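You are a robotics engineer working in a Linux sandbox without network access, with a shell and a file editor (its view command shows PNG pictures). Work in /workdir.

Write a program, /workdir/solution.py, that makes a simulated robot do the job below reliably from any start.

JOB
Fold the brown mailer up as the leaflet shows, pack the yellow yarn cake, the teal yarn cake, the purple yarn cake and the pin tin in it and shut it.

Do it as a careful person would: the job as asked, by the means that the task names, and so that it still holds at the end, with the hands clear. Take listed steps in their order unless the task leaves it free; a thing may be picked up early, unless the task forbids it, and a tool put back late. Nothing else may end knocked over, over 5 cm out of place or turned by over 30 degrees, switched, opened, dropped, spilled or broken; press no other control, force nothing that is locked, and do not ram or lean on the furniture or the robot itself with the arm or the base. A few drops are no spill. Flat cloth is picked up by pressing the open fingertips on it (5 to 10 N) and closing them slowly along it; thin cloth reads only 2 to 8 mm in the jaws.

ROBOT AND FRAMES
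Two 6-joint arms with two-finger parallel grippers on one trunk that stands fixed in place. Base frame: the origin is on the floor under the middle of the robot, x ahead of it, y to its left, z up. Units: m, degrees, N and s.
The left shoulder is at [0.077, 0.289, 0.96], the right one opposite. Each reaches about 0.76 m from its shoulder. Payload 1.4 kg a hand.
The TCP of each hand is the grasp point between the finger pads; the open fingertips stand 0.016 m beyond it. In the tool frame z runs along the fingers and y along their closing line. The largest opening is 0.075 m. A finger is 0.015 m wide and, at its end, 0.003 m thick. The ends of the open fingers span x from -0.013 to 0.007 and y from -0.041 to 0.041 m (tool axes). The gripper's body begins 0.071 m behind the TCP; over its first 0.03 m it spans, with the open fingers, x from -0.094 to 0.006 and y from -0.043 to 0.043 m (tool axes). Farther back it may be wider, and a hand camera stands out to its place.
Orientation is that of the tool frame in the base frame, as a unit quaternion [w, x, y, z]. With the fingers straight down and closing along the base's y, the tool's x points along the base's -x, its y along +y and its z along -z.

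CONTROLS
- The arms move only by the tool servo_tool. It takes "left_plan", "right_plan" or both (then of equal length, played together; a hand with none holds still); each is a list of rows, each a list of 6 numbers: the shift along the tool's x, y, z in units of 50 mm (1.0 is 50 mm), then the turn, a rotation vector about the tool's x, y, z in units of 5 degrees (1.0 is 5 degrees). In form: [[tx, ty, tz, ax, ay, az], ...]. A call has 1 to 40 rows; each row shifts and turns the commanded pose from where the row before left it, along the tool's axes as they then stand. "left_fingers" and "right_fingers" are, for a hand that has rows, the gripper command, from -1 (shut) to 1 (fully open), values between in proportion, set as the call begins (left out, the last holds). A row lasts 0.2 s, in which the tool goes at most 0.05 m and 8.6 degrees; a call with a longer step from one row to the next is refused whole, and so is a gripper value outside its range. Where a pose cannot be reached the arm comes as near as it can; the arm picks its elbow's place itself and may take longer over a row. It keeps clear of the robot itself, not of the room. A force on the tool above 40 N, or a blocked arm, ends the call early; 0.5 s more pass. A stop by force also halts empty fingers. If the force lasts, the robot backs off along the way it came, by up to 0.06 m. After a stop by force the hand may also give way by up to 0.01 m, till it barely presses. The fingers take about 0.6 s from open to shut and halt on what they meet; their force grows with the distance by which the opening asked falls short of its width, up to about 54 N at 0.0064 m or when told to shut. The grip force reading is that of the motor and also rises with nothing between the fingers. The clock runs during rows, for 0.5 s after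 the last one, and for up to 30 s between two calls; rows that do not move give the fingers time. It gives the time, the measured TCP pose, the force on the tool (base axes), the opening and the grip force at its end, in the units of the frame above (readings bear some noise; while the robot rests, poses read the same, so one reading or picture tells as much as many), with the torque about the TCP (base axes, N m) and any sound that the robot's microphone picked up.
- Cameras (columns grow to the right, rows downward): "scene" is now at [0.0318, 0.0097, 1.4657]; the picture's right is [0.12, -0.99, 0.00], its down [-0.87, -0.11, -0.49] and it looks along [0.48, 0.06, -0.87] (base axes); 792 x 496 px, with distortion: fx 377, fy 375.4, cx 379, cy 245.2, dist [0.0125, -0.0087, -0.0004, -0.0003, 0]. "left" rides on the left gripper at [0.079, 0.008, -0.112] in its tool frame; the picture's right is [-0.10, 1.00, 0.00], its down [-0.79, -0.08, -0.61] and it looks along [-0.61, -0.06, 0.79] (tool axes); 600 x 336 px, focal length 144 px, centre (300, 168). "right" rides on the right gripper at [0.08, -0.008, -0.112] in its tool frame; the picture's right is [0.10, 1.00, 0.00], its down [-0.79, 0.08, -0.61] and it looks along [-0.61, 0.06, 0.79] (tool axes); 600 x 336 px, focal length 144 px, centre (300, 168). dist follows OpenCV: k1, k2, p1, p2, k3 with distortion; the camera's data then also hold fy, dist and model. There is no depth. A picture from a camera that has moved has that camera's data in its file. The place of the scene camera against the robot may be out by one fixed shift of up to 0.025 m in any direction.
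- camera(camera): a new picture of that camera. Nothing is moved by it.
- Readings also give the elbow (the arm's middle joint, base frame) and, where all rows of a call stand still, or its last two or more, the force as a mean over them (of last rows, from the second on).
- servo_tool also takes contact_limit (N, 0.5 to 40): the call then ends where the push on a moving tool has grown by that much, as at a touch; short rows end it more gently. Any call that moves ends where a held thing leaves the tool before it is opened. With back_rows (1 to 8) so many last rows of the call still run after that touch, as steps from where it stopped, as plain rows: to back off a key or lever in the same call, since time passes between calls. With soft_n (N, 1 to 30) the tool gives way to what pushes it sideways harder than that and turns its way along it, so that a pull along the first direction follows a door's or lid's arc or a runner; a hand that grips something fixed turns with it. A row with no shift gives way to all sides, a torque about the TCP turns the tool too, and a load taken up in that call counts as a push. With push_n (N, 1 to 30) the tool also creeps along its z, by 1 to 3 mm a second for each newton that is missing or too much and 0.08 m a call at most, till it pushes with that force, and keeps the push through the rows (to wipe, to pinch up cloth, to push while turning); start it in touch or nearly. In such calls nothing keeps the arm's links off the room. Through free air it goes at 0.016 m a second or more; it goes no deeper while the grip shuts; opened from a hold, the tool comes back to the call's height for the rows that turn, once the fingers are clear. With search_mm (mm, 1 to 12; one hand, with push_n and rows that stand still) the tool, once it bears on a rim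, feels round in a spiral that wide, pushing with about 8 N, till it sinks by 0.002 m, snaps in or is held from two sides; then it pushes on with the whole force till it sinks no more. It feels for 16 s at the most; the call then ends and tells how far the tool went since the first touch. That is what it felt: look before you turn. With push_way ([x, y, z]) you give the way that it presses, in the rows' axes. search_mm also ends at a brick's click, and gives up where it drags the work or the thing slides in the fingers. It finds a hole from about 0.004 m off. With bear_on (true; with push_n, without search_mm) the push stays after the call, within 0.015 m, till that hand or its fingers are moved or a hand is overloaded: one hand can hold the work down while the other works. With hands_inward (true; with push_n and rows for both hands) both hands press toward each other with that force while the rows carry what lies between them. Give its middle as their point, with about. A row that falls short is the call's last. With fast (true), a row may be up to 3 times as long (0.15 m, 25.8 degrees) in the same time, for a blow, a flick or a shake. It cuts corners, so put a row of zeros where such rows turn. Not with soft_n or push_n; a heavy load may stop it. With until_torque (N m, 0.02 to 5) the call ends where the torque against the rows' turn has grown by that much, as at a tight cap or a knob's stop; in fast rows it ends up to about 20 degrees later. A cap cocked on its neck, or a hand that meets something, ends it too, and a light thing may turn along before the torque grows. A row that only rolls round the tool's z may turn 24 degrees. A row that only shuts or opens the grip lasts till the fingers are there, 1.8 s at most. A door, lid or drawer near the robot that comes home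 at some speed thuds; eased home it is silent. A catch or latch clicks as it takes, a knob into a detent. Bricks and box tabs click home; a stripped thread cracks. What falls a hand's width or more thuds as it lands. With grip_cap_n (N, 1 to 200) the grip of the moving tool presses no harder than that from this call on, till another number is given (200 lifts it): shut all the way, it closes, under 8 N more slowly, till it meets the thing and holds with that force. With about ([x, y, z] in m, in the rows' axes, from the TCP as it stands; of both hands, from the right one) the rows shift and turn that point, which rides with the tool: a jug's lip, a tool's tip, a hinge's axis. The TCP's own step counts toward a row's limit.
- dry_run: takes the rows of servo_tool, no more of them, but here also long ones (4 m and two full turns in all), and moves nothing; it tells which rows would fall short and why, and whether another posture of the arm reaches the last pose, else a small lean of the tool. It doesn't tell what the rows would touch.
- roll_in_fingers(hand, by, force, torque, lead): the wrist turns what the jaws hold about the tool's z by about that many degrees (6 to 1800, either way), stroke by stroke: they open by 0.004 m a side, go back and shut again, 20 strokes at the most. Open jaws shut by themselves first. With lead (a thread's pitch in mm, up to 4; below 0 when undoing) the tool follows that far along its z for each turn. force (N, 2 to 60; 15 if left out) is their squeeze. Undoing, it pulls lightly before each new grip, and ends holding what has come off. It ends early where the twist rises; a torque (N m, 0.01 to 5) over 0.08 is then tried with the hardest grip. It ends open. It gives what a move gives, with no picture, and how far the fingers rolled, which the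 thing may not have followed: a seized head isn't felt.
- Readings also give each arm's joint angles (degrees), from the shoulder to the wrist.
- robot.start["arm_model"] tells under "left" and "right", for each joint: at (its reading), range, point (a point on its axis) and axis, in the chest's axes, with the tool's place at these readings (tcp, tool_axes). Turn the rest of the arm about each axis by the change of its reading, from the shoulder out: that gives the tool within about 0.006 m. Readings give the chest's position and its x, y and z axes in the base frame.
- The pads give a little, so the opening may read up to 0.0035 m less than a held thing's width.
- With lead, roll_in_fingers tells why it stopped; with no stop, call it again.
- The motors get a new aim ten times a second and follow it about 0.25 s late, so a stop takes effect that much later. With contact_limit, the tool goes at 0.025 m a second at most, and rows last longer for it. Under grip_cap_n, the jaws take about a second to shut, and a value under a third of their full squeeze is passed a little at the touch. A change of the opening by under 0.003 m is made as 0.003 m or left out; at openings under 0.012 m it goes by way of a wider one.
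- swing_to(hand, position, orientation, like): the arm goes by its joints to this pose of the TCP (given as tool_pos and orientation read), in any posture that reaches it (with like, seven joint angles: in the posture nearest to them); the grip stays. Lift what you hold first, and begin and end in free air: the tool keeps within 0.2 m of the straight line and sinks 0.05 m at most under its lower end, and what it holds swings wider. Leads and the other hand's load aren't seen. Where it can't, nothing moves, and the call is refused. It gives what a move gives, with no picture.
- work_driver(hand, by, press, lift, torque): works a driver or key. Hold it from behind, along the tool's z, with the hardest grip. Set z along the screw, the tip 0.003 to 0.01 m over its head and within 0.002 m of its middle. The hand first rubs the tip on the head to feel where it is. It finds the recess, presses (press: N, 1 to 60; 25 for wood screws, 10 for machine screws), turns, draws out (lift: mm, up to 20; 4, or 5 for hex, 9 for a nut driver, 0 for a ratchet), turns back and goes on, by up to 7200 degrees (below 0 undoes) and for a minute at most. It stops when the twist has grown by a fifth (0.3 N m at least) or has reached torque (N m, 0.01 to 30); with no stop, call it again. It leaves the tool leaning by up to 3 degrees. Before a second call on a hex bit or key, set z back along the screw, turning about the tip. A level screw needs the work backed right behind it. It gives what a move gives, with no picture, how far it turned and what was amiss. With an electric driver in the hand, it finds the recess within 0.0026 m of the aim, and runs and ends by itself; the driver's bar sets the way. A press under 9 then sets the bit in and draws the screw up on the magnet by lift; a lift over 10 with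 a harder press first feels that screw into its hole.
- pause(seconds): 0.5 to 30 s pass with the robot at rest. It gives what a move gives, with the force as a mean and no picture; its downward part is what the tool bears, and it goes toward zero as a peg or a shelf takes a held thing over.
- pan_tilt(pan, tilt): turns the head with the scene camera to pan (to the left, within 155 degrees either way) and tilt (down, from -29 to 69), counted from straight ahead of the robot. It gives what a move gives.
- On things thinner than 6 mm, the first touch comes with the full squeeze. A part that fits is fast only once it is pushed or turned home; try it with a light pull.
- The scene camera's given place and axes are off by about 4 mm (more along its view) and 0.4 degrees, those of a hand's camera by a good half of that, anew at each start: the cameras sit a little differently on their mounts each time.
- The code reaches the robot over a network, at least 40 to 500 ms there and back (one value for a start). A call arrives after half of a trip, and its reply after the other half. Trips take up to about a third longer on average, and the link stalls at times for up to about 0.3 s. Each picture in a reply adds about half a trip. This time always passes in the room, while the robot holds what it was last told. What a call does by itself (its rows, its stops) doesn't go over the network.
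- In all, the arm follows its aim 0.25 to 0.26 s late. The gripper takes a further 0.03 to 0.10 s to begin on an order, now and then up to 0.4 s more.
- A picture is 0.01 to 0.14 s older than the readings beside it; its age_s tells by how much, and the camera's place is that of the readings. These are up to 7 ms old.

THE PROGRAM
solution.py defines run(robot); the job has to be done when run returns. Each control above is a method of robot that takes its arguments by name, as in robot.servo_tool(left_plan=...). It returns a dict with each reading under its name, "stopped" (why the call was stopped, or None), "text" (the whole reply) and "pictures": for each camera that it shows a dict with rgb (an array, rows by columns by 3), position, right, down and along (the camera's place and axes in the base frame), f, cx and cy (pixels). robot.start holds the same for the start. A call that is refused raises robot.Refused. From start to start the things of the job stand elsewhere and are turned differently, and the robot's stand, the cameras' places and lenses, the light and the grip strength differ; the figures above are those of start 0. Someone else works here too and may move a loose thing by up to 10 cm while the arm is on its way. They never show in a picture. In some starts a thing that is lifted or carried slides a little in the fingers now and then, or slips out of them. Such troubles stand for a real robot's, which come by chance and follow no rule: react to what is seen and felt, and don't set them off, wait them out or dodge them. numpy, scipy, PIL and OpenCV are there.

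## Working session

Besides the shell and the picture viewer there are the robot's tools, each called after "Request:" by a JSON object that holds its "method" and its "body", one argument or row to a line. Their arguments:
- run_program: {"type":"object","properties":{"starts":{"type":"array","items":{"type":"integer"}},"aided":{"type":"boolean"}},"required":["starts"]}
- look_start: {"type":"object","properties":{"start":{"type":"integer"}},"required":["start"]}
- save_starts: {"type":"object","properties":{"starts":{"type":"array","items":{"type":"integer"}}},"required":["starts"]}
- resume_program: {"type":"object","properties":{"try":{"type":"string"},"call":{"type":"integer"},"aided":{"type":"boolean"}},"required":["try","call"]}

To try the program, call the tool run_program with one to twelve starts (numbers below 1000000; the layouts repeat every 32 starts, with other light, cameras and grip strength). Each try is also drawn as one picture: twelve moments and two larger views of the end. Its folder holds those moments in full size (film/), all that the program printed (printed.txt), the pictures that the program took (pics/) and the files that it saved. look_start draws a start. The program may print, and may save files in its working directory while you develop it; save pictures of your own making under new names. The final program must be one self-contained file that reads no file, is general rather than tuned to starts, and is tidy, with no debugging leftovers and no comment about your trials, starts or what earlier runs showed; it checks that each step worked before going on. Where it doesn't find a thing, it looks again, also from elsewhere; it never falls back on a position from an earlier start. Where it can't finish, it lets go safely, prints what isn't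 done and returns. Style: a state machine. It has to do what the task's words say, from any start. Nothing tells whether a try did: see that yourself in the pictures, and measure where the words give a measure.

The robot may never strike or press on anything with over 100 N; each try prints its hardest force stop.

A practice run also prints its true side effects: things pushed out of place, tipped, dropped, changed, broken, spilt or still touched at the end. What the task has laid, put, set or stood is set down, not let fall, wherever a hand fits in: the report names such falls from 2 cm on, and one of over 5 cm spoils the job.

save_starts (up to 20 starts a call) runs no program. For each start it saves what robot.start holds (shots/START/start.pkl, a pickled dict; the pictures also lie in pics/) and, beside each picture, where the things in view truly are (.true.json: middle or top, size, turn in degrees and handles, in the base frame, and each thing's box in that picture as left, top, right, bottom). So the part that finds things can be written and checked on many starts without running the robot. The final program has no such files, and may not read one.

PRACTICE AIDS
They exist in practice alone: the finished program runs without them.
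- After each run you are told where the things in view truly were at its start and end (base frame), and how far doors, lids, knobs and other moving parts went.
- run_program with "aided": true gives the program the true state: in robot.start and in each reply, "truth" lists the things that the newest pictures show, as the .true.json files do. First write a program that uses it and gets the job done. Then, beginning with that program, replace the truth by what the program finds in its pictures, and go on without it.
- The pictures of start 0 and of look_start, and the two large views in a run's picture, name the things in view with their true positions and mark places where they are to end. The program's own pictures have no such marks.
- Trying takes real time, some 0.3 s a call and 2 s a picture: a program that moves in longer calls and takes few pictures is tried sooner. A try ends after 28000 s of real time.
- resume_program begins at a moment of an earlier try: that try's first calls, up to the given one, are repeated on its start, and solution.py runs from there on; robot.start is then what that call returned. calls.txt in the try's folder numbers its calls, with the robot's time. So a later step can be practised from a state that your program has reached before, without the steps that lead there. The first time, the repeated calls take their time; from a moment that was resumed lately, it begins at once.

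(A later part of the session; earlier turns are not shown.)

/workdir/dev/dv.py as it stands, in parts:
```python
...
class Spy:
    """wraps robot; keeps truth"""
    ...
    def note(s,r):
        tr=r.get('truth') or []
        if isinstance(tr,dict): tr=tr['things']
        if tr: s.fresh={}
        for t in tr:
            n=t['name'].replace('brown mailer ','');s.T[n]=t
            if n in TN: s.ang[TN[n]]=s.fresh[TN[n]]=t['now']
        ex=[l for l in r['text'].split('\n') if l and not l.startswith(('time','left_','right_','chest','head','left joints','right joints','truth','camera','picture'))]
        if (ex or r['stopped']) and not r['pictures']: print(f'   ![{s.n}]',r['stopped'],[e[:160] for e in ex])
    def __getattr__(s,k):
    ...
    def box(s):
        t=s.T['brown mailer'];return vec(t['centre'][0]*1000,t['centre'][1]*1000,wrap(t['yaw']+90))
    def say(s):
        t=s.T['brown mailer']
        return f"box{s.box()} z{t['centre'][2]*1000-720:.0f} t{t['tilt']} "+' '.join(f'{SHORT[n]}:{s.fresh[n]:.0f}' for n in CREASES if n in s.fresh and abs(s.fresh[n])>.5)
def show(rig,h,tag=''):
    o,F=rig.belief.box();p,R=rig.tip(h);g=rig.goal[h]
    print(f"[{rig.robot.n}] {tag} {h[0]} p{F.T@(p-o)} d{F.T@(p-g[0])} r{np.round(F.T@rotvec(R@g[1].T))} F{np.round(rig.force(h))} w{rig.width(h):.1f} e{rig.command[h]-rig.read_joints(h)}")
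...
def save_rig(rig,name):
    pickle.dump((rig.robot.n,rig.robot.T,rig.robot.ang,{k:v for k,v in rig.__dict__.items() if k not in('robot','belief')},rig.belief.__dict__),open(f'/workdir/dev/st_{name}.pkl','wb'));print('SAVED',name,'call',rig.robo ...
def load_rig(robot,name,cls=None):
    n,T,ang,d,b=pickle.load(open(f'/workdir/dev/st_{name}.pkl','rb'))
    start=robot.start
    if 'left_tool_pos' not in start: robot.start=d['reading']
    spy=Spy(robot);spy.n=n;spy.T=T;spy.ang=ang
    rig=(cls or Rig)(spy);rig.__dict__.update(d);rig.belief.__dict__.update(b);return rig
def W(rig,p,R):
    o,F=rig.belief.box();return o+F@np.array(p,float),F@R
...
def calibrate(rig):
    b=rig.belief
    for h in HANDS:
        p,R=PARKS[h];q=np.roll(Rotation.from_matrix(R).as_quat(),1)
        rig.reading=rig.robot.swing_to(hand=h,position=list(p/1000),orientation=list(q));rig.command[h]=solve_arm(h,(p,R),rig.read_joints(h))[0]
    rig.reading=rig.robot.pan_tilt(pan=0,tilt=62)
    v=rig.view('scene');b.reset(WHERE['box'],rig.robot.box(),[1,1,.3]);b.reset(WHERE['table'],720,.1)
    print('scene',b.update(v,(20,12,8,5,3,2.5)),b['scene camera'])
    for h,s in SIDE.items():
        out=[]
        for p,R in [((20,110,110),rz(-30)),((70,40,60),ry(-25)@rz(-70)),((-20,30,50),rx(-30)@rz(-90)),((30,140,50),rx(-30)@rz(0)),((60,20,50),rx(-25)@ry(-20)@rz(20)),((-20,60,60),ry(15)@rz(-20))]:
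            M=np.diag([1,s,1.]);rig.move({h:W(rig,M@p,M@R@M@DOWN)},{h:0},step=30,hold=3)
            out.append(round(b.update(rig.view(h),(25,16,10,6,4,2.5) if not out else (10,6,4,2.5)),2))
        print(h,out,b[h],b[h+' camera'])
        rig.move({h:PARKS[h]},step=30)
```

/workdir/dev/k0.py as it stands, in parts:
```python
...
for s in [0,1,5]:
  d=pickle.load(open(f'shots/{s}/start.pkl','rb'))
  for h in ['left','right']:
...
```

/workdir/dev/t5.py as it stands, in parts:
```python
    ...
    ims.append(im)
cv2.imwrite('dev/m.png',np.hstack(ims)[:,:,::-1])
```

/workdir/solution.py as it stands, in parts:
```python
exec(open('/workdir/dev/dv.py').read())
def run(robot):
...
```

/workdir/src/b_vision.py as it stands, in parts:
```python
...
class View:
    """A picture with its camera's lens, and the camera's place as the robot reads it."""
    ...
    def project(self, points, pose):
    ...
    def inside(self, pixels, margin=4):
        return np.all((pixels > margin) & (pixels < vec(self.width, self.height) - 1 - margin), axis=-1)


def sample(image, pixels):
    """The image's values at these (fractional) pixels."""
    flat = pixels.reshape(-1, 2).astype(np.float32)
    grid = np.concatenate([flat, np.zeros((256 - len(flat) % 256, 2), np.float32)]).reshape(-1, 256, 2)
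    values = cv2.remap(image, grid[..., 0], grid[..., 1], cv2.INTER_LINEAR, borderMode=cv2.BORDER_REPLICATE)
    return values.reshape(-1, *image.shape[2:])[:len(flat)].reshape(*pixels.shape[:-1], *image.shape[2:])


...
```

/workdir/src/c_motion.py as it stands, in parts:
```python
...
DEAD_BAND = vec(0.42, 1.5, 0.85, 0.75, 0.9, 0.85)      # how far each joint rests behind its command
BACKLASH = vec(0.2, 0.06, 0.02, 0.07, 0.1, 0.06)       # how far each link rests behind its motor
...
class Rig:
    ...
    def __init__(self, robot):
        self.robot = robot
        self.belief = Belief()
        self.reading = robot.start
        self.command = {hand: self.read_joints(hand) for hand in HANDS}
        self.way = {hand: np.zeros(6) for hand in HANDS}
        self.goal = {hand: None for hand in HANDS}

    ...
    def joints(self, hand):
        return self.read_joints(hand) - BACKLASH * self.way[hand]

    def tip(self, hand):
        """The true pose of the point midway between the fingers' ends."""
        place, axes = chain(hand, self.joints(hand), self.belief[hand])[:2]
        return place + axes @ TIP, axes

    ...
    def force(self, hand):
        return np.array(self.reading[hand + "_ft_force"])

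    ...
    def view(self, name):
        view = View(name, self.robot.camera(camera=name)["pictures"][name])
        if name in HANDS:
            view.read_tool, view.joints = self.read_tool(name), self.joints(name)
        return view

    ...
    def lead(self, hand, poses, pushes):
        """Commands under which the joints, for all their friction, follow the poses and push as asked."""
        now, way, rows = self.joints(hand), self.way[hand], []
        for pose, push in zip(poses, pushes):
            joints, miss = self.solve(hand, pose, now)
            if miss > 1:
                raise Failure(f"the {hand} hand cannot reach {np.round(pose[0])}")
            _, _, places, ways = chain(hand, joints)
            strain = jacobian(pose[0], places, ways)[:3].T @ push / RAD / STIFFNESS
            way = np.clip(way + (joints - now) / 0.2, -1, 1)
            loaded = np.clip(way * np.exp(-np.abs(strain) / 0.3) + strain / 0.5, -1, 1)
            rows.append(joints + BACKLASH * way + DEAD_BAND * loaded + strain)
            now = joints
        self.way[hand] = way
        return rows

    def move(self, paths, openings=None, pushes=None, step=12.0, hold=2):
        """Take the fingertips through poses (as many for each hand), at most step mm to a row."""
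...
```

```bash
cd /workdir; cat > dev/t7.py <<'E'
exec(open('/workdir/dev/dv.py').read())
ims=[]
for s in range(32):
    d=pickle.load(open(f'shots/{s}/start.pkl','rb'));v=View('scene',d['pictures']['scene'])
    X,Y=np.meshgrid(np.arange(900,100,-4.),np.arange(700,-700,-4.),indexing='ij')
    px=v.project(np.stack([X,Y,0*X+720],-1),v.read_pose);im=sample(v.rgb,px)*v.inside(px,0)[...,None]
    im=np.ascontiguousarray(im.astype(np.uint8))
    for x in(200,300,400,600,800): cv2.line(im,(0,(900-x)//4),(350,(900-x)//4),(0,0,255) if x==300 else (150,150,255),1)
    cv2.line(im,(175,0),(175,200),(150,150,255),1);cv2.putText(im,str(s),(3,15),0,.5,(255,0,0),2)
    ims.append(im)
ims+=[0*im]*3
cv2.imwrite('dev/m.png',np.vstack([np.hstack(ims[i:i+5]) for i in range(0,35,5)])[:,:,::-1])
E
python3 dev/t7.py
```

```text
(no output)
```

View /workdir/dev/m.png

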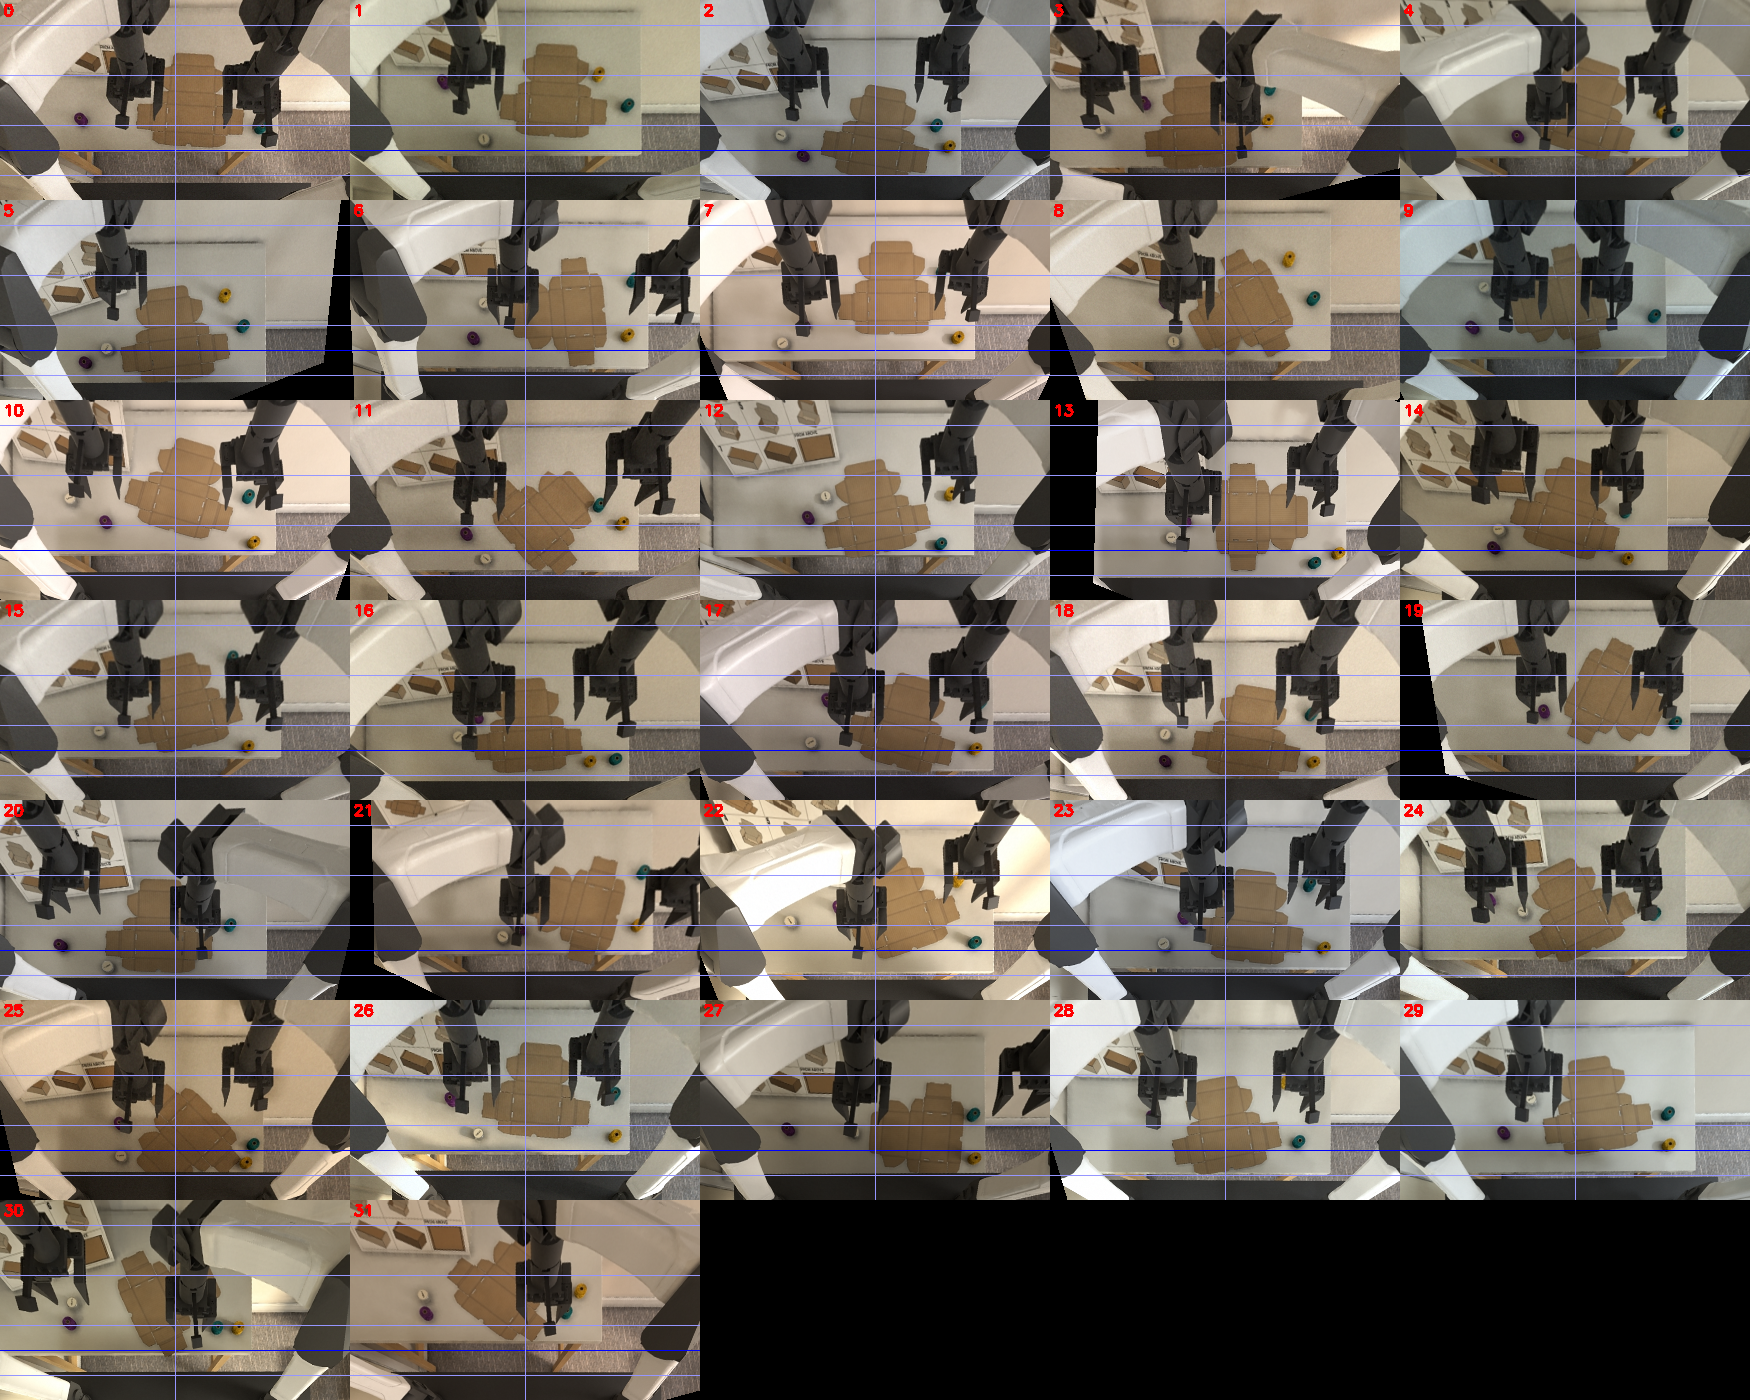

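```bash
cd /workdir; sed -i 's/out.append(round(b.update(rig.view(h),(25,16,10,6,4,2.5) if not out else (10,6,4,2.5)),2))/out.append(round(float(b.update(rig.view(h),(25,16,10,6,4,2.5) if not out else (10,6,4,2.5))),2))/' dev/dv.py
cat >> dev/dv.py <<'E'
def peek(rig,tag='',cam='scene'):
    v=rig.view(cam);print(f'[{rig.robot.n}] {tag}',rig.robot.say());return v
E
cat > solution.py <<'E'
exec(open('/workdir/dev/dv.py').read())
def run(robot):
    t=time.time();rig=Rig(Spy(robot));calibrate(rig);save_rig(rig,'cal12');print(time.time()-t)
    L=rx(-15)@rz(-45)@DOWN;R=rx(15)@DOWN
    rig.move({'left':W(rig,(0,30,40),L),'right':W(rig,(0,-220,40),R)},step=30)
    rig.move({'left':W(rig,(0,30,3),L),'right':W(rig,(0,-218,6),R)})
    rig.move({'left':W(rig,(0,30,3),L)},pushes={'left':vec(0,0,-8)})
    F=rig.belief.box()[1]
    rig.move({'right':W(rig,(0,-216,1.5),R)},step=4);show(rig,'right','down')
    rig.move({'right':W(rig,(0,-211,1.5),R)},pushes={'right':F@vec(0,3,0)},step=4);show(rig,'right','in')
    for a in (4,10,20):
        r=112-a*.6
        rig.move({'right':W(rig,(0,-98-r*np.cos(a*RAD),1.5+r*np.sin(a*RAD)),R)},pushes={'right':F@vec(0,3 if a<5 else 1,0)},step=3);show(rig,'right',f'a{a}');peek(rig)
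    for a,r in ((35,70),(60,45),(90,42)):
        rig.move({'right':W(rig,(0,-101-r*np.cos(a*RAD),r*np.sin(a*RAD)),rx(35)@DOWN)},step=5);show(rig,'right',f'a{a}');peek(rig)
    rig.move({'right':W(rig,(0,-240,80),rx(35)@DOWN)});peek(rig,'released')
    rig.robot.pause(seconds=10);peek(rig,'10 s')
    print(time.time()-t)
E
```

```text
(no output)
```

Request:
{"method": "run_program", "body": {
  "starts": [12],
  "aided": true
}}

```text
start 12: the program ran to its end; ended at 102 s after 51 calls; force stops 0; side effects: yarn box is still touched; picture: runs/008_start12/film.png
truly, at the start (base frame, m): brown mailer middle [0.384, -0.015, 0.721], turned -78.0 degrees; yellow yarn cake middle [0.503, -0.303, 0.734], turned 29.0 degrees; brown mailer inside top [0.388, -0.015, 0.723], turned -78.0 degrees; teal yarn cake middle [0.309, -0.266, 0.734], turned -35.0 degrees; purple yarn cake middle [0.41, 0.251, 0.734], turned -152.0 degrees; pin tin middle [0.492, 0.182, 0.73], turned 15.0 degrees; brown mailer right front ear middle [0.33, -0.147, 0.721], turned to -0.0 degrees (shut 90.0, open 0.0); brown mailer right wall top middle [0.415, -0.167, 0.721], turned to 0.0 degrees (shut 90.0, open 0.0); brown mailer right inner wall middle [0.421, -0.196, 0.721], turned to 0.0 degrees (shut 90.0, open 0.0); brown mailer right outer wall middle [0.409, -0.138, 0.721], turned to -0.0 degrees (shut 90.0, open 0.0); brown mailer right back ear middle [0.485, -0.116, 0.721], turned to 0.0 degrees (shut 90.0, open 0.0); brown mailer front wall middle [0.305, -0.031, 0.721], turned to 0.0 degrees (shut 90.0, open 0.0); brown mailer back wall middle [0.463, 0.001, 0.721], turned to -0.0 degrees (shut 90.0, open 0.0); brown mailer right lid wing middle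 [0.562, -0.087, 0.721], turned to 0.0 degrees (shut 90.0, open 0.0); brown mailer lid middle [0.54, 0.016, 0.721], turned to -0.0 degrees (shut 90.0, open 0.0); brown mailer left front ear middle [0.283, 0.085, 0.721], turned to -0.0 degrees (shut 90.0, open 0.0)
truly, at the end (base frame, m): brown mailer middle [0.384, -0.015, 0.721], turned -78.0 degrees; yellow yarn cake middle [0.503, -0.303, 0.734], turned 29.0 degrees; brown mailer inside top [0.388, -0.014, 0.723], turned -78.0 degrees; teal yarn cake middle [0.309, -0.266, 0.734], turned -35.0 degrees; purple yarn cake middle [0.41, 0.251, 0.734], turned -152.0 degrees; pin tin middle [0.492, 0.182, 0.73], turned 15.0 degrees; brown mailer front wall middle [0.305, -0.031, 0.722], turned to 0.0 degrees (shut 90.0, open 0.0); brown mailer left outer wall middle [0.359, 0.107, 0.721], turned to 0.0 degrees (shut 90.0, open 0.0); brown mailer back wall middle [0.463, 0.001, 0.721], turned to 0.0 degrees (shut 90.0, open 0.0); brown mailer left front ear middle [0.283, 0.085, 0.722], turned to 0.0 degrees (shut 90.0, open 0.0); brown mailer right inner wall middle [0.421, -0.196, 0.721], turned to 0.0 degrees (shut 90.0, open 0.0); brown mailer left back ear middle [0.438, 0.117, 0.721], turned to 0.0 degrees (shut 90.0, open 0.0); brown mailer left wall top middle [0.353, 0.137, 0.721], turned to -0.0 degrees (shut 90.0, open 0.0); brown mailer right wall top middle [0.415, -0.167, 0.721], turned to -0.0 degrees (shut 90.0, open 0.0); brown mailer left inner wall middle [0.347, 0.165, 0.721], turned to -0.0 degrees (shut 90.0, open 0.0); brown mailer right outer wall middle [0.409, -0.138, 0.721], turned to 0.0 degrees (shut 90.0, open 0.0)
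truly, parts that move: brown mailer right front ear turns from 90 (shut) to 0 (open) degrees: -0 at the start, -0 to -0 on the way, 0 at the end; brown mailer right wall top turns from 90 (shut) to 0 (open) degrees: 0 at the start, 0 to 0 on the way, -0 at the end; brown mailer right inner wall turns from 90 (shut) to 0 (open) degrees: 0 at the start, 0 to 0 on the way, 0 at the end; brown mailer right outer wall turns from 90 (shut) to 0 (open) degrees: -0 at the start, -0 to -0 on the way, 0 at the end; brown mailer right back ear turns from 90 (shut) to 0 (open) degrees: 0 at the start, 0 to 0 on the way, 0 at the end; brown mailer front wall turns from 90 (shut) to 0 (open) degrees: 0 at the start, 0 to 0 on the way, 0 at the end; brown mailer back wall turns from 90 (shut) to 0 (open) degrees: -0 at the start, -0 to -0 on the way, 0 at the end; brown mailer right lid wing turns from 90 (shut) to 0 (open) degrees: 0 at the start, 0 to 0 on the way, 0 at the end
scene 0.9930795847750865 [ -6.  -10.6  -2.8  -0.1   0.3   0.2]
left [0.8, 0.67, 0.84, 0.66, 0.75, 0.63] [-0.2  0.5  0.4  2.5 -0.4 -0.  11.2 -1.  -2.7  0.2 -0.6  0.1  0.2  0.2 -0.7] [ 0.1 -1.2  0.1 -0.1  0.   0.1]
right [0.77, 0.68, 0.85, 0.7, 0.74, 0.64] [ 0.6  0.9  0.5  1.5  1.2 -2.7 11.2  3.1 -2.  -0.2 -0.9  0.1  0.2  0.4 -1.3] [ 3.3 -1.7 -2.7 -0.3 -0.4 -0.1]
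SAVED cal12 call 30
30.82686471939087
[34] down r p[  -1.1 -217.5   -0.5] d[-1.1 -1.5 -2. ] r[-0.  0. -0.] F[-0. -0.  2.] w0.0 e[ 0.6  1.4  0.6 -0.4  0.6  0.8]
[35] in r p[  -2.2 -208.9    1.1] d[-2.2  2.1 -0.4] r[1. 0. 0.] F[ 3. -3. -1.] w0.0 e[ 1.4 -0.5  0.8  0.9 -3.   1.8]
[36] a4 r p[  -5.5 -191.9    6.4] d[-5.5 15.5 -2.8] r[3. 1. 0.] F[ 4.  1. -3.] w0.0 e[ 0.5 -1.9  0.6  1.1 -0.6  1. ]
[37]  box[384. -15.  12.] z1 t0 
[38] a10 r p[  -0.2 -193.9   18.6] d[-0.2  8.5 -1.3] r[ 3. -0. -0.] F[ 1. -1. -2.] w0.0 e[ 0.6 -1.7 -0.7  1.5  0.7  0.9]
[39]  box[384. -15.  12.] z1 t0 
[40] a20 r p[  -2.9 -183.7   34.3] d[-2.9  8.2 -1.4] r[ 3.  1. -0.] F[-0.  0. -2.] w0.0 e[ 0.6 -2.  -0.7  0.5  0.6  0.8]
[41]  box[384. -15.  12.] z1 t0 
[42] a35 r p[  -1.6 -157.9   39.1] d[-1.6  0.4 -1.1] r[-0.  0.  0.] F[-4.  1.  1.] w0.0 e[-0.5  1.3 -0.9  0.6 -1.  -0.9]
[43]  box[384. -15.  12.] z1 t0 
[44] a60 r p[  -1.9 -123.7   37.2] d[-1.9 -0.2 -1.8] r[-0.  0. -0.] F[ 5.  1. -2.] w0.0 e[ 0.4 -1.7  0.7 -0.8 -1.1  0.7]
[45]  box[384. -15.  12.] z1 t0 
[46] a90 r p[  -0.7 -102.7   40.3] d[-0.7 -1.7 -1.7] r[ 0.  1. -0.] F[ 5. -1. -2.] w0.0 e[ 0.7 -2.1  1.4 -1.5 -0.9  1. ]
[47]  box[384. -15.  12.] z1 t0 
[49] released box[384. -15.  12.] z1 t0 
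[51] 10 s box[384. -15.  12.] z1 t0 
79.44245648384094
```

```bash
cd /workdir; cat > solution.py <<'E'
exec(open('/workdir/dev/dv.py').read())
def run(robot):
    t=time.time();rig=load_rig(robot,'cal12')
    L=rx(-15)@rz(-45)@DOWN
    rig.move({'left':W(rig,(0,30,40),L),'right':W(rig,(0,-225,40),rx(15)@DOWN)},step=30)
    rig.move({'left':W(rig,(0,30,3),L)})
    rig.move({'left':W(rig,(0,30,3),L)},pushes={'left':vec(0,0,-8)})
    F=rig.belief.box()[1];h='right'
    def br(tag):
        o,F=rig.belief.box();p,R=rig.tip(h);print(tag,F.T@(p+R@off-o),np.round(F.T@rig.force(h)),end=' | ')
    for tilt,w in ((0,0),(20,0),(45,0),(45,40),(62,75)):
        R=rx(tilt)@DOWN;off=vec(0,-w/2,0)
        P=lambda y,z:W(rig,vec(0,y,z)-R@off,R)
        print('\n== tilt',tilt,w)
        rig.move({h:P(-222,25)},{h:w},step=20)
        rig.move({h:P(-219,1.5)},step=4,pushes={h:vec(0,0,-.5)});br('down')
        z=(F.T@(rig.tip(h)[0]+rig.tip(h)[1]@off-rig.belief.box()[0]))[2]
        rig.move({h:P(-211,z)},pushes={h:F@vec(0,2,-1)},step=2);br('in')
        rig.move({h:P(-211,z)},pushes={h:F@vec(0,4,-1)},step=2);br('in4');rig.view('right')
        for dz in (2,4,7,12):
            rig.move({h:P(-211,z+dz)},pushes={h:F@vec(0,4,0)},step=1);br(f'up{dz}')
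        peek(rig,'','right')
        rig.move({h:P(-225,20)},step=10)
    print(time.time()-t)
E
```

```text
(no output)
```

Request:
{"method": "resume_program", "body": {
  "try": "runs/008_start12",
  "call": 30,
  "aided": true
}}

```text
start 12: the program ran to its end; ended at 156 s after 58 calls; force stops 0; side effects: yarn box is still touched; picture: runs/009_start12/film.png
truly, at the start (base frame, m): brown mailer middle [0.384, -0.015, 0.721], turned -78.0 degrees; yellow yarn cake middle [0.503, -0.303, 0.734], turned 29.0 degrees; brown mailer inside top [0.388, -0.015, 0.723], turned -78.0 degrees; teal yarn cake middle [0.309, -0.266, 0.734], turned -35.0 degrees; purple yarn cake middle [0.41, 0.251, 0.734], turned -152.0 degrees; pin tin middle [0.492, 0.182, 0.73], turned 15.0 degrees; brown mailer right front ear middle [0.33, -0.147, 0.721], turned to -0.0 degrees (shut 90.0, open 0.0); brown mailer right wall top middle [0.415, -0.167, 0.721], turned to 0.0 degrees (shut 90.0, open 0.0); brown mailer right inner wall middle [0.421, -0.196, 0.721], turned to 0.0 degrees (shut 90.0, open 0.0); brown mailer right outer wall middle [0.409, -0.138, 0.721], turned to -0.0 degrees (shut 90.0, open 0.0); brown mailer right back ear middle [0.485, -0.116, 0.721], turned to 0.0 degrees (shut 90.0, open 0.0); brown mailer front wall middle [0.305, -0.031, 0.721], turned to 0.0 degrees (shut 90.0, open 0.0); brown mailer back wall middle [0.463, 0.001, 0.721], turned to -0.0 degrees (shut 90.0, open 0.0); brown mailer right lid wing middle [0.562, -0.087, 0.721], turned to 0.0 degrees (shut 90.0, open 0.0); brown mailer lid middle [0.54, 0.016, 0.721], turned to -0.0 degrees (shut 90.0, open 0.0); brown mailer left front ear middle [0.283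, 0.085, 0.721], turned to -0.0 degrees (shut 90.0, open 0.0)
truly, at the end (base frame, m): brown mailer middle [0.384, -0.014, 0.721], turned -79.0 degrees; yellow yarn cake middle [0.507, -0.307, 0.734], turned 25.0 degrees; brown mailer inside top [0.388, -0.013, 0.723], turned -79.0 degrees; teal yarn cake middle [0.309, -0.266, 0.734], turned -35.0 degrees; purple yarn cake middle [0.41, 0.251, 0.734], turned -152.0 degrees; pin tin middle [0.492, 0.182, 0.73], turned 15.0 degrees; brown mailer right inner wall middle [0.42, -0.195, 0.723], turned to 1.3 degrees (shut 90.0, open 0.0); brown mailer front wall middle [0.305, -0.03, 0.722], turned to 0.0 degrees (shut 90.0, open 0.0); brown mailer right wall top middle [0.414, -0.166, 0.722], turned to 1.2 degrees (shut 90.0, open 0.0); brown mailer left outer wall middle [0.359, 0.108, 0.721], turned to 0.0 degrees (shut 90.0, open 0.0); brown mailer back wall middle [0.463, 0.002, 0.721], turned to -0.0 degrees (shut 90.0, open 0.0); brown mailer left front ear middle [0.283, 0.086, 0.722], turned to -0.0 degrees (shut 90.0, open 0.0); brown mailer right outer wall middle [0.409, -0.137, 0.722], turned to 0.5 degrees (shut 90.0, open 0.0); brown mailer left back ear middle [0.438, 0.118, 0.721], turned to 0.0 degrees (shut 90.0, open 0.0); brown mailer left wall top middle [0.353, 0.138, 0.721], turned to -0.0 degrees (shut 90.0, open 0.0); brown mailer right front ear middle [0.33, -0.146, 0.722], turned to 0.0 degrees (shut 90.0, open 0.0)
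truly, parts that move: brown mailer right front ear turns from 90 (shut) to 0 (open) degrees: -0 at the start, -0 to -0 on the way, 0 at the end; brown mailer right wall top turns from 90 (shut) to 0 (open) degrees: 0 at the start, 0 to 2.6 on the way, 1.2 at the end; brown mailer right inner wall turns from 90 (shut) to 0 (open) degrees: 0 at the start, 0 to 2.4 on the way, 1.3 at the end; brown mailer right outer wall turns from 90 (shut) to 0 (open) degrees: -0 at the start, -0 to 4.3 on the way, 0.5 at the end; brown mailer right back ear turns from 90 (shut) to 0 (open) degrees: 0 at the start, 0 to 0 on the way, 0 at the end; brown mailer front wall turns from 90 (shut) to 0 (open) degrees: 0 at the start, 0 to 0 on the way, 0 at the end; brown mailer back wall turns from 90 (shut) to 0 (open) degrees: -0 at the start, -0 to -0 on the way, -0 at the end; brown mailer right lid wing turns from 90 (shut) to 0 (open) degrees: 0 at the start, 0 to 0 on the way, 0 at the end

== tilt 0 0
down [  -2.4 -220.3    0. ] [ 1. -1.  2.] | in [  -3.8 -210.2   -1.6] [-4. -3.  3.] | in4 [  -3.5 -208.8   -1.5] [-4. -5.  3.] | up2 [  -3.8 -208.4    0.5] [-2. -6. -2.] | up4 [  -3.4 -208.3    1.4] [ 0. -5. -3.] | up7 [  -3.  -208.1    4.5] [ 0. -5. -2.] | up12 [  -3.  -207.8    9.6] [ 1. -5. -3.] | [43]  box[384. -15.  12.] z1 t0 Ro:3 Rr:3 Ri:2

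== tilt 20 0
down [  -1.8 -219.4   -0.6] [ 0. -0.  2.] | in [  -3.2 -209.    -0.7] [ 4. -6.  3.] | in4 [  -4.4 -207.4   -0.5] [ 2. -6.  3.] | up2 [  -4.  -207.3    0.7] [ 4. -6. -1.] | up4 [  -4.  -207.4    1. ] [ 3. -6. -1.] | up7 [  -3.9 -207.4    1.1] [ 5. -5. -3.] | up12 [  -4.  -207.1    4.6] [ 3. -6. -3.] | [54]  box[384. -15.  11.] z1 t0 Ro:2 Rr:1 Ri:1

== tilt 45 0
down [   1.  -220.8    1.2] [-4.  1.  2.] | in [  -2.2 -211.8    0.8] [ 3. -5.  2.] | in4 [  -4.3 -206.7    1.2] [ 2. -5.  2.] | up2 [  -4.1 -206.4    2.1] [ 0. -4. -1.] | up4 [  -4.  -206.4    2.4] [ 1. -5. -2.] | up7 [  -3.7 -206.5    2.5] [-1. -5. -2.] | up12 [  -3.5 -206.4    3.1] [ 2. -6. -3.] | [65]  box[384. -14.  11.] z1 t0 Ro:1 Rr:1 Ri:1

== tilt 45 40
down [  -0.3 -221.4    1.6] [-1. -1.  4.] | in [  -5.1 -206.4    1.6] [ 2. -2.  2.] | in4 [  -8.  -200.7    2.2] [ 1. -1.  0.] | up2 [  -8.2 -197.9    4.7] [ 0. -2. -1.] | up4 [  -8.2 -197.7    4.9] [ 1. -2. -2.] | up7 [  -8.  -197.7    5.3] [ 3. -3. -2.] | up12 [  -7.9 -197.5    6.8] [ 3. -4. -3.] | [76]  box[384. -14.  11.] z1 t0 Ro:4 Rr:2 Ri:2

== tilt 62 75
down [  -0.7 -217.7   17.6] [-6.  2.  9.] | in [  -1.5 -202.8   20.9] [ 4. -4.  4.] | in4 [  -5.1 -196.6   20.6] [ 2. -2.  0.] | up2 [  -6.5 -195.5   22.5] [-1. -0. -1.] | up4 [  -6.9 -195.1   23.7] [-1.  0. -1.] | up7 [  -6.7 -195.    23.9] [-1. -1. -1.] | up12 [  -8.  -194.7   25.7] [ 2. -2. -3.] | [87]  box[384. -14.  11.] z1 t0 Rr:1 Ri:1
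107.43927550315857
```

```bash
cd /workdir; python3 - <<'E'
s=open('src/c_motion.py').read()
s=s.replace('''        now, way, rows = self.joints(hand), self.way[hand], []''','''        now, way, before, rows = self.joints(hand), self.way[hand], self.strain[hand], []''')
s=s.replace('''            way = np.clip(way + (joints - now) / 0.2, -1, 1)
            loaded = np.clip(way * np.exp(-np.abs(strain) / 0.3) + strain / 0.5, -1, 1)
            rows.append(joints + BACKLASH * way + DEAD_BAND * loaded + strain)
            now = joints
        self.way[hand] = way
''','''            way = np.clip(way + (joints - now + strain - before) / 0.2, -1, 1)
            rows.append(joints + (BACKLASH + DEAD_BAND) * way + strain)
            now, before = joints, strain
        self.way[hand], self.strain[hand] = way, before
''')
s=s.replace('''        self.goal = {hand: None''','''        self.strain = {hand: np.zeros(6) for hand in HANDS}
        self.goal = {hand: None''')
open('src/c_motion.py','w').write(s)
E
cat > solution.py <<'E'
exec(open('/workdir/dev/dv.py').read())
def run(robot):
    t=time.time();rig=load_rig(robot,'cal12')
    L=rx(-35)@rz(-45)@DOWN
    rig.move({'left':W(rig,(0,60,40),L),'right':W(rig,(0,-205,40),rx(45)@DOWN)},{'right':40},step=30)
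    rig.move({'left':W(rig,(0,60,3),L)})
    rig.move({'left':W(rig,(0,60,3),L)},pushes={'left':vec(0,0,-8)})
    F=rig.belief.box()[1];h='right'
    def br(tag):
        o,F=rig.belief.box();p,R=rig.tip(h);print(tag,F.T@(p+R@off-o),np.round(F.T@rig.force(h)),end=' | ')
    R=rx(45)@DOWN;off=vec(0,-20,0)
    P=lambda y,z:W(rig,vec(0,y,z)-R@off,R)
    rig.move({h:P(-219,1.5)},step=8,pushes={h:vec(0,0,-.5)});br('down')
    rig.move({h:P(-200,1.5)},pushes={h:F@vec(0,2,-1)},step=3);br('in')
    rig.move({h:[P(-190,20),P(-170,45)]},step=6);br('up');peek(rig)
    rig.move({h:[P(-215,45),P(-215,80)]},step=15);br('out');peek(rig)
    off=vec(0,0,0);R=rx(40)@DOWN
    rig.move({h:[P(-225,40),P(-225,5)]},{h:0},step=15)
    rig.move({h:[P(-190,5),P(-150,12)]},step=8);br('under');peek(rig)
    def arc(a,r=40): return P(-98.2-r*np.cos(a*RAD)-4*np.sin(a*RAD),1.5+r*np.sin(a*RAD)-4*np.cos(a*RAD))
    for a in (45,90,120,145):
        rig.move({h:[arc(x) for x in np.arange(25,a+1,5)]},step=8);br(f'a{a}');peek(rig)
        rig.move({h:[arc(x) for x in np.arange(a,15,-10)]},step=15);peek(rig,'released')
    rig.robot.pause(seconds=20);peek(rig,'20 s')
    print(time.time()-t)
E
```

```text
(no output)
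```

Request:
{"method": "resume_program", "body": {
  "try": "runs/008_start12",
  "call": 30,
  "aided": true
}}

```text
start 12: the program ran to its end; ended at 138 s after 30 calls; force stops 0; side effects: yarn box is still touched; picture: runs/010_start12/film.png
truly, at the start (base frame, m): brown mailer middle [0.384, -0.015, 0.721], turned -78.0 degrees; yellow yarn cake middle [0.503, -0.303, 0.734], turned 29.0 degrees; brown mailer inside top [0.388, -0.015, 0.723], turned -78.0 degrees; teal yarn cake middle [0.309, -0.266, 0.734], turned -35.0 degrees; purple yarn cake middle [0.41, 0.251, 0.734], turned -152.0 degrees; pin tin middle [0.492, 0.182, 0.73], turned 15.0 degrees; brown mailer right front ear middle [0.33, -0.147, 0.721], turned to -0.0 degrees (shut 90.0, open 0.0); brown mailer right wall top middle [0.415, -0.167, 0.721], turned to 0.0 degrees (shut 90.0, open 0.0); brown mailer right inner wall middle [0.421, -0.196, 0.721], turned to 0.0 degrees (shut 90.0, open 0.0); brown mailer right outer wall middle [0.409, -0.138, 0.721], turned to -0.0 degrees (shut 90.0, open 0.0); brown mailer right back ear middle [0.485, -0.116, 0.721], turned to 0.0 degrees (shut 90.0, open 0.0); brown mailer front wall middle [0.305, -0.031, 0.721], turned to 0.0 degrees (shut 90.0, open 0.0); brown mailer back wall middle [0.463, 0.001, 0.721], turned to -0.0 degrees (shut 90.0, open 0.0); brown mailer right lid wing middle [0.562, -0.087, 0.721], turned to 0.0 degrees (shut 90.0, open 0.0); brown mailer lid middle [0.54, 0.016, 0.721], turned to -0.0 degrees (shut 90.0, open 0.0); brown mailer left front ear middle [0.283, 0.085, 0.721], turned to -0.0 degrees (shut 90.0, open 0.0)
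truly, at the end (base frame, m): brown mailer middle [0.385, -0.017, 0.721], turned -78.0 degrees; yellow yarn cake middle [0.503, -0.303, 0.734], turned 29.0 degrees; brown mailer inside top [0.389, -0.016, 0.723], turned -78.0 degrees; teal yarn cake middle [0.309, -0.266, 0.734], turned -35.0 degrees; purple yarn cake middle [0.41, 0.251, 0.734], turned -152.0 degrees; pin tin middle [0.492, 0.182, 0.73], turned 15.0 degrees; brown mailer right wall top middle [0.416, -0.168, 0.722], turned to -0.0 degrees (shut 90.0, open 0.0); brown mailer right outer wall middle [0.41, -0.139, 0.722], turned to 0.0 degrees (shut 90.0, open 0.0); brown mailer right inner wall middle [0.422, -0.197, 0.721], turned to 0.0 degrees (shut 90.0, open 0.0); brown mailer left outer wall middle [0.36, 0.106, 0.722], turned to 0.0 degrees (shut 90.0, open 0.0); brown mailer left wall top middle [0.354, 0.135, 0.722], turned to -0.0 degrees (shut 90.0, open 0.0); brown mailer right back ear middle [0.486, -0.117, 0.722], turned to 0.0 degrees (shut 90.0, open 0.0); brown mailer right front ear middle [0.331, -0.149, 0.722], turned to 0.0 degrees (shut 90.0, open 0.0); brown mailer left front ear middle [0.284, 0.083, 0.722], turned to 0.0 degrees (shut 90.0, open 0.0); brown mailer left back ear middle [0.439, 0.115, 0.722], turned to 0.0 degrees (shut 90.0, open 0.0); brown mailer front wall middle [0.306, -0.033, 0.722], turned to 0.0 degrees (shut 90.0, open 0.0)
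truly, parts that move: brown mailer right front ear turns from 90 (shut) to 0 (open) degrees: -0 at the start, -0 to -0 on the way, 0 at the end; brown mailer right wall top turns from 90 (shut) to 0 (open) degrees: 0 at the start, 0 to 0 on the way, -0 at the end; brown mailer right inner wall turns from 90 (shut) to 0 (open) degrees: 0 at the start, 0 to 0 on the way, 0 at the end; brown mailer right outer wall turns from 90 (shut) to 0 (open) degrees: -0 at the start, -0 to -0 on the way, 0 at the end; brown mailer right back ear turns from 90 (shut) to 0 (open) degrees: 0 at the start, 0 to 0 on the way, 0 at the end; brown mailer front wall turns from 90 (shut) to 0 (open) degrees: 0 at the start, 0 to 0 on the way, 0 at the end; brown mailer back wall turns from 90 (shut) to 0 (open) degrees: -0 at the start, -0 to -0 on the way, -0 at the end; brown mailer right lid wing turns from 90 (shut) to 0 (open) degrees: 0 at the start, 0 to 0 on the way, 0 at the end
down [  -2.7 -218.5    1.8] [-5. -0.  4.] | in [   3.1 -208.3    2.5] [ 5. -9.  1.] | up [  -3.4 -171.9   43.1] [ 5. -3. -2.] | [37]  box[385. -17.  12.] z1 t0 
out [  -1.7 -214.8   78.8] [-2.  0. -2.] | [39]  box[385. -17.  12.] z1 t0 
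under [  -1.3 -150.9    8.8] [ 4. -2. -3.] | [42]  box[385. -17.  12.] z1 t0 
a45 [  -2.  -130.2   24.1] [ 4. -2. -3.] | [44]  box[385. -17.  12.] z1 t0 
[46] released box[385. -17.  12.] z1 t0 
a90 [  -1.2 -102.8   39. ] [ 5. -2. -2.] | [48]  box[385. -17.  12.] z1 t0 
[50] released box[385. -17.  12.] z1 t0 
a120 [ -0.  -84.1  36.3] [ 3. -1.  0.] | [52]  box[385. -17.  12.] z1 t0 
[54] released box[385. -17.  12.] z1 t0 
a145 [ -1.9 -69.5  26.6] [-0. -2.  2.] | [56]  box[385. -17.  12.] z1 t0 
[58] released box[385. -17.  12.] z1 t0 
[60] 20 s box[385. -17.  12.] z1 t0 
89.28839945793152
```

```bash
cd /workdir; python3 dev/mont.py -1 4 1.3 250,150,550,400 scene:1:
```

```text
/workdir/runs/010_start12 (1560, 975) 11
```

View /workdir/dev/m.png

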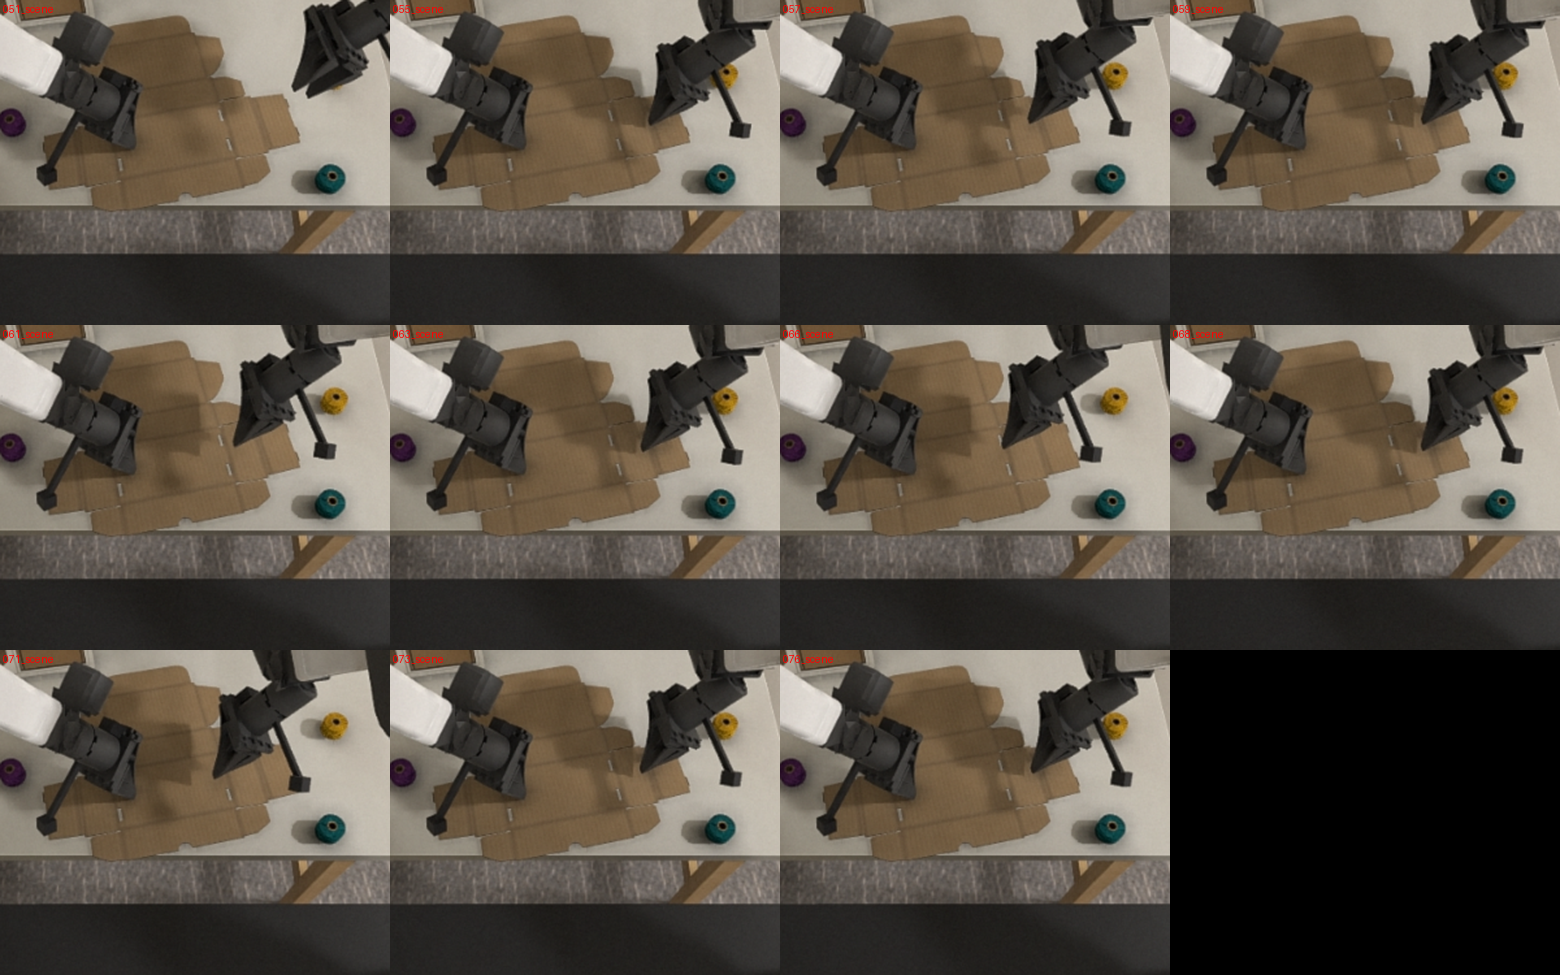

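```bash
cd /workdir; cat > solution.py <<'E'
exec(open('/workdir/dev/dv.py').read())
def run(robot):
    t=time.time();rig=load_rig(robot,'cal12')
    L=rx(-35)@rz(-45)@DOWN;R=DOWN
    rig.move({'left':W(rig,(0,60,40),L),'right':W(rig,(0,-220,40),R)},step=30)
    rig.move({'left':W(rig,(0,60,3),L)})
    rig.move({'left':W(rig,(0,60,3),L)},pushes={'left':vec(0,0,-8)})
    F=rig.belief.box()[1];h='right'
    def br(tag):
        o,F=rig.belief.box();p,R=rig.tip(h);print(tag,F.T@(p-o),np.round(F.T@rig.force(h)),end=' | ')
    P=lambda y,z:W(rig,vec(0,y,z),R)
    rig.move({h:P(-219,0)},step=8,pushes={h:vec(0,0,-.5)});br('down')
    rig.move({h:P(-211,-1)},pushes={h:F@vec(0,3.5,-.5)},step=3);br('in')
    rig.move({h:[P(-210,10),P(-207,22),P(-201,35)]},step=3,pushes={h:F@vec(0,3,0)});br('up');peek(rig)
    rig.move({h:[P(-215,35)]},step=15);br('out');peek(rig)
    R=rx(35)@DOWN
    rig.move({h:[P(-222,25),P(-220,3)]},step=10)
    rig.move({h:[P(-195,3),P(-180,8),P(-150,14)]},step=8);br('under');peek(rig)
    if rig.robot.ang['right outer']<5: return
    def arc(a,r=40): return P(-98.2-r*np.cos(a*RAD)-4*np.sin(a*RAD),1.5+r*np.sin(a*RAD)-4*np.cos(a*RAD))
    for a in (45,90,120,145):
        rig.move({h:[arc(x) for x in np.arange(25,a+1,5)]},step=8);br(f'a{a}');peek(rig)
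        rig.move({h:[arc(x) for x in np.arange(a,15,-10)]},step=15);peek(rig,'released')
    rig.robot.pause(seconds=20);peek(rig,'20 s')
    print(time.time()-t)
E
```

```text
(no output)
```

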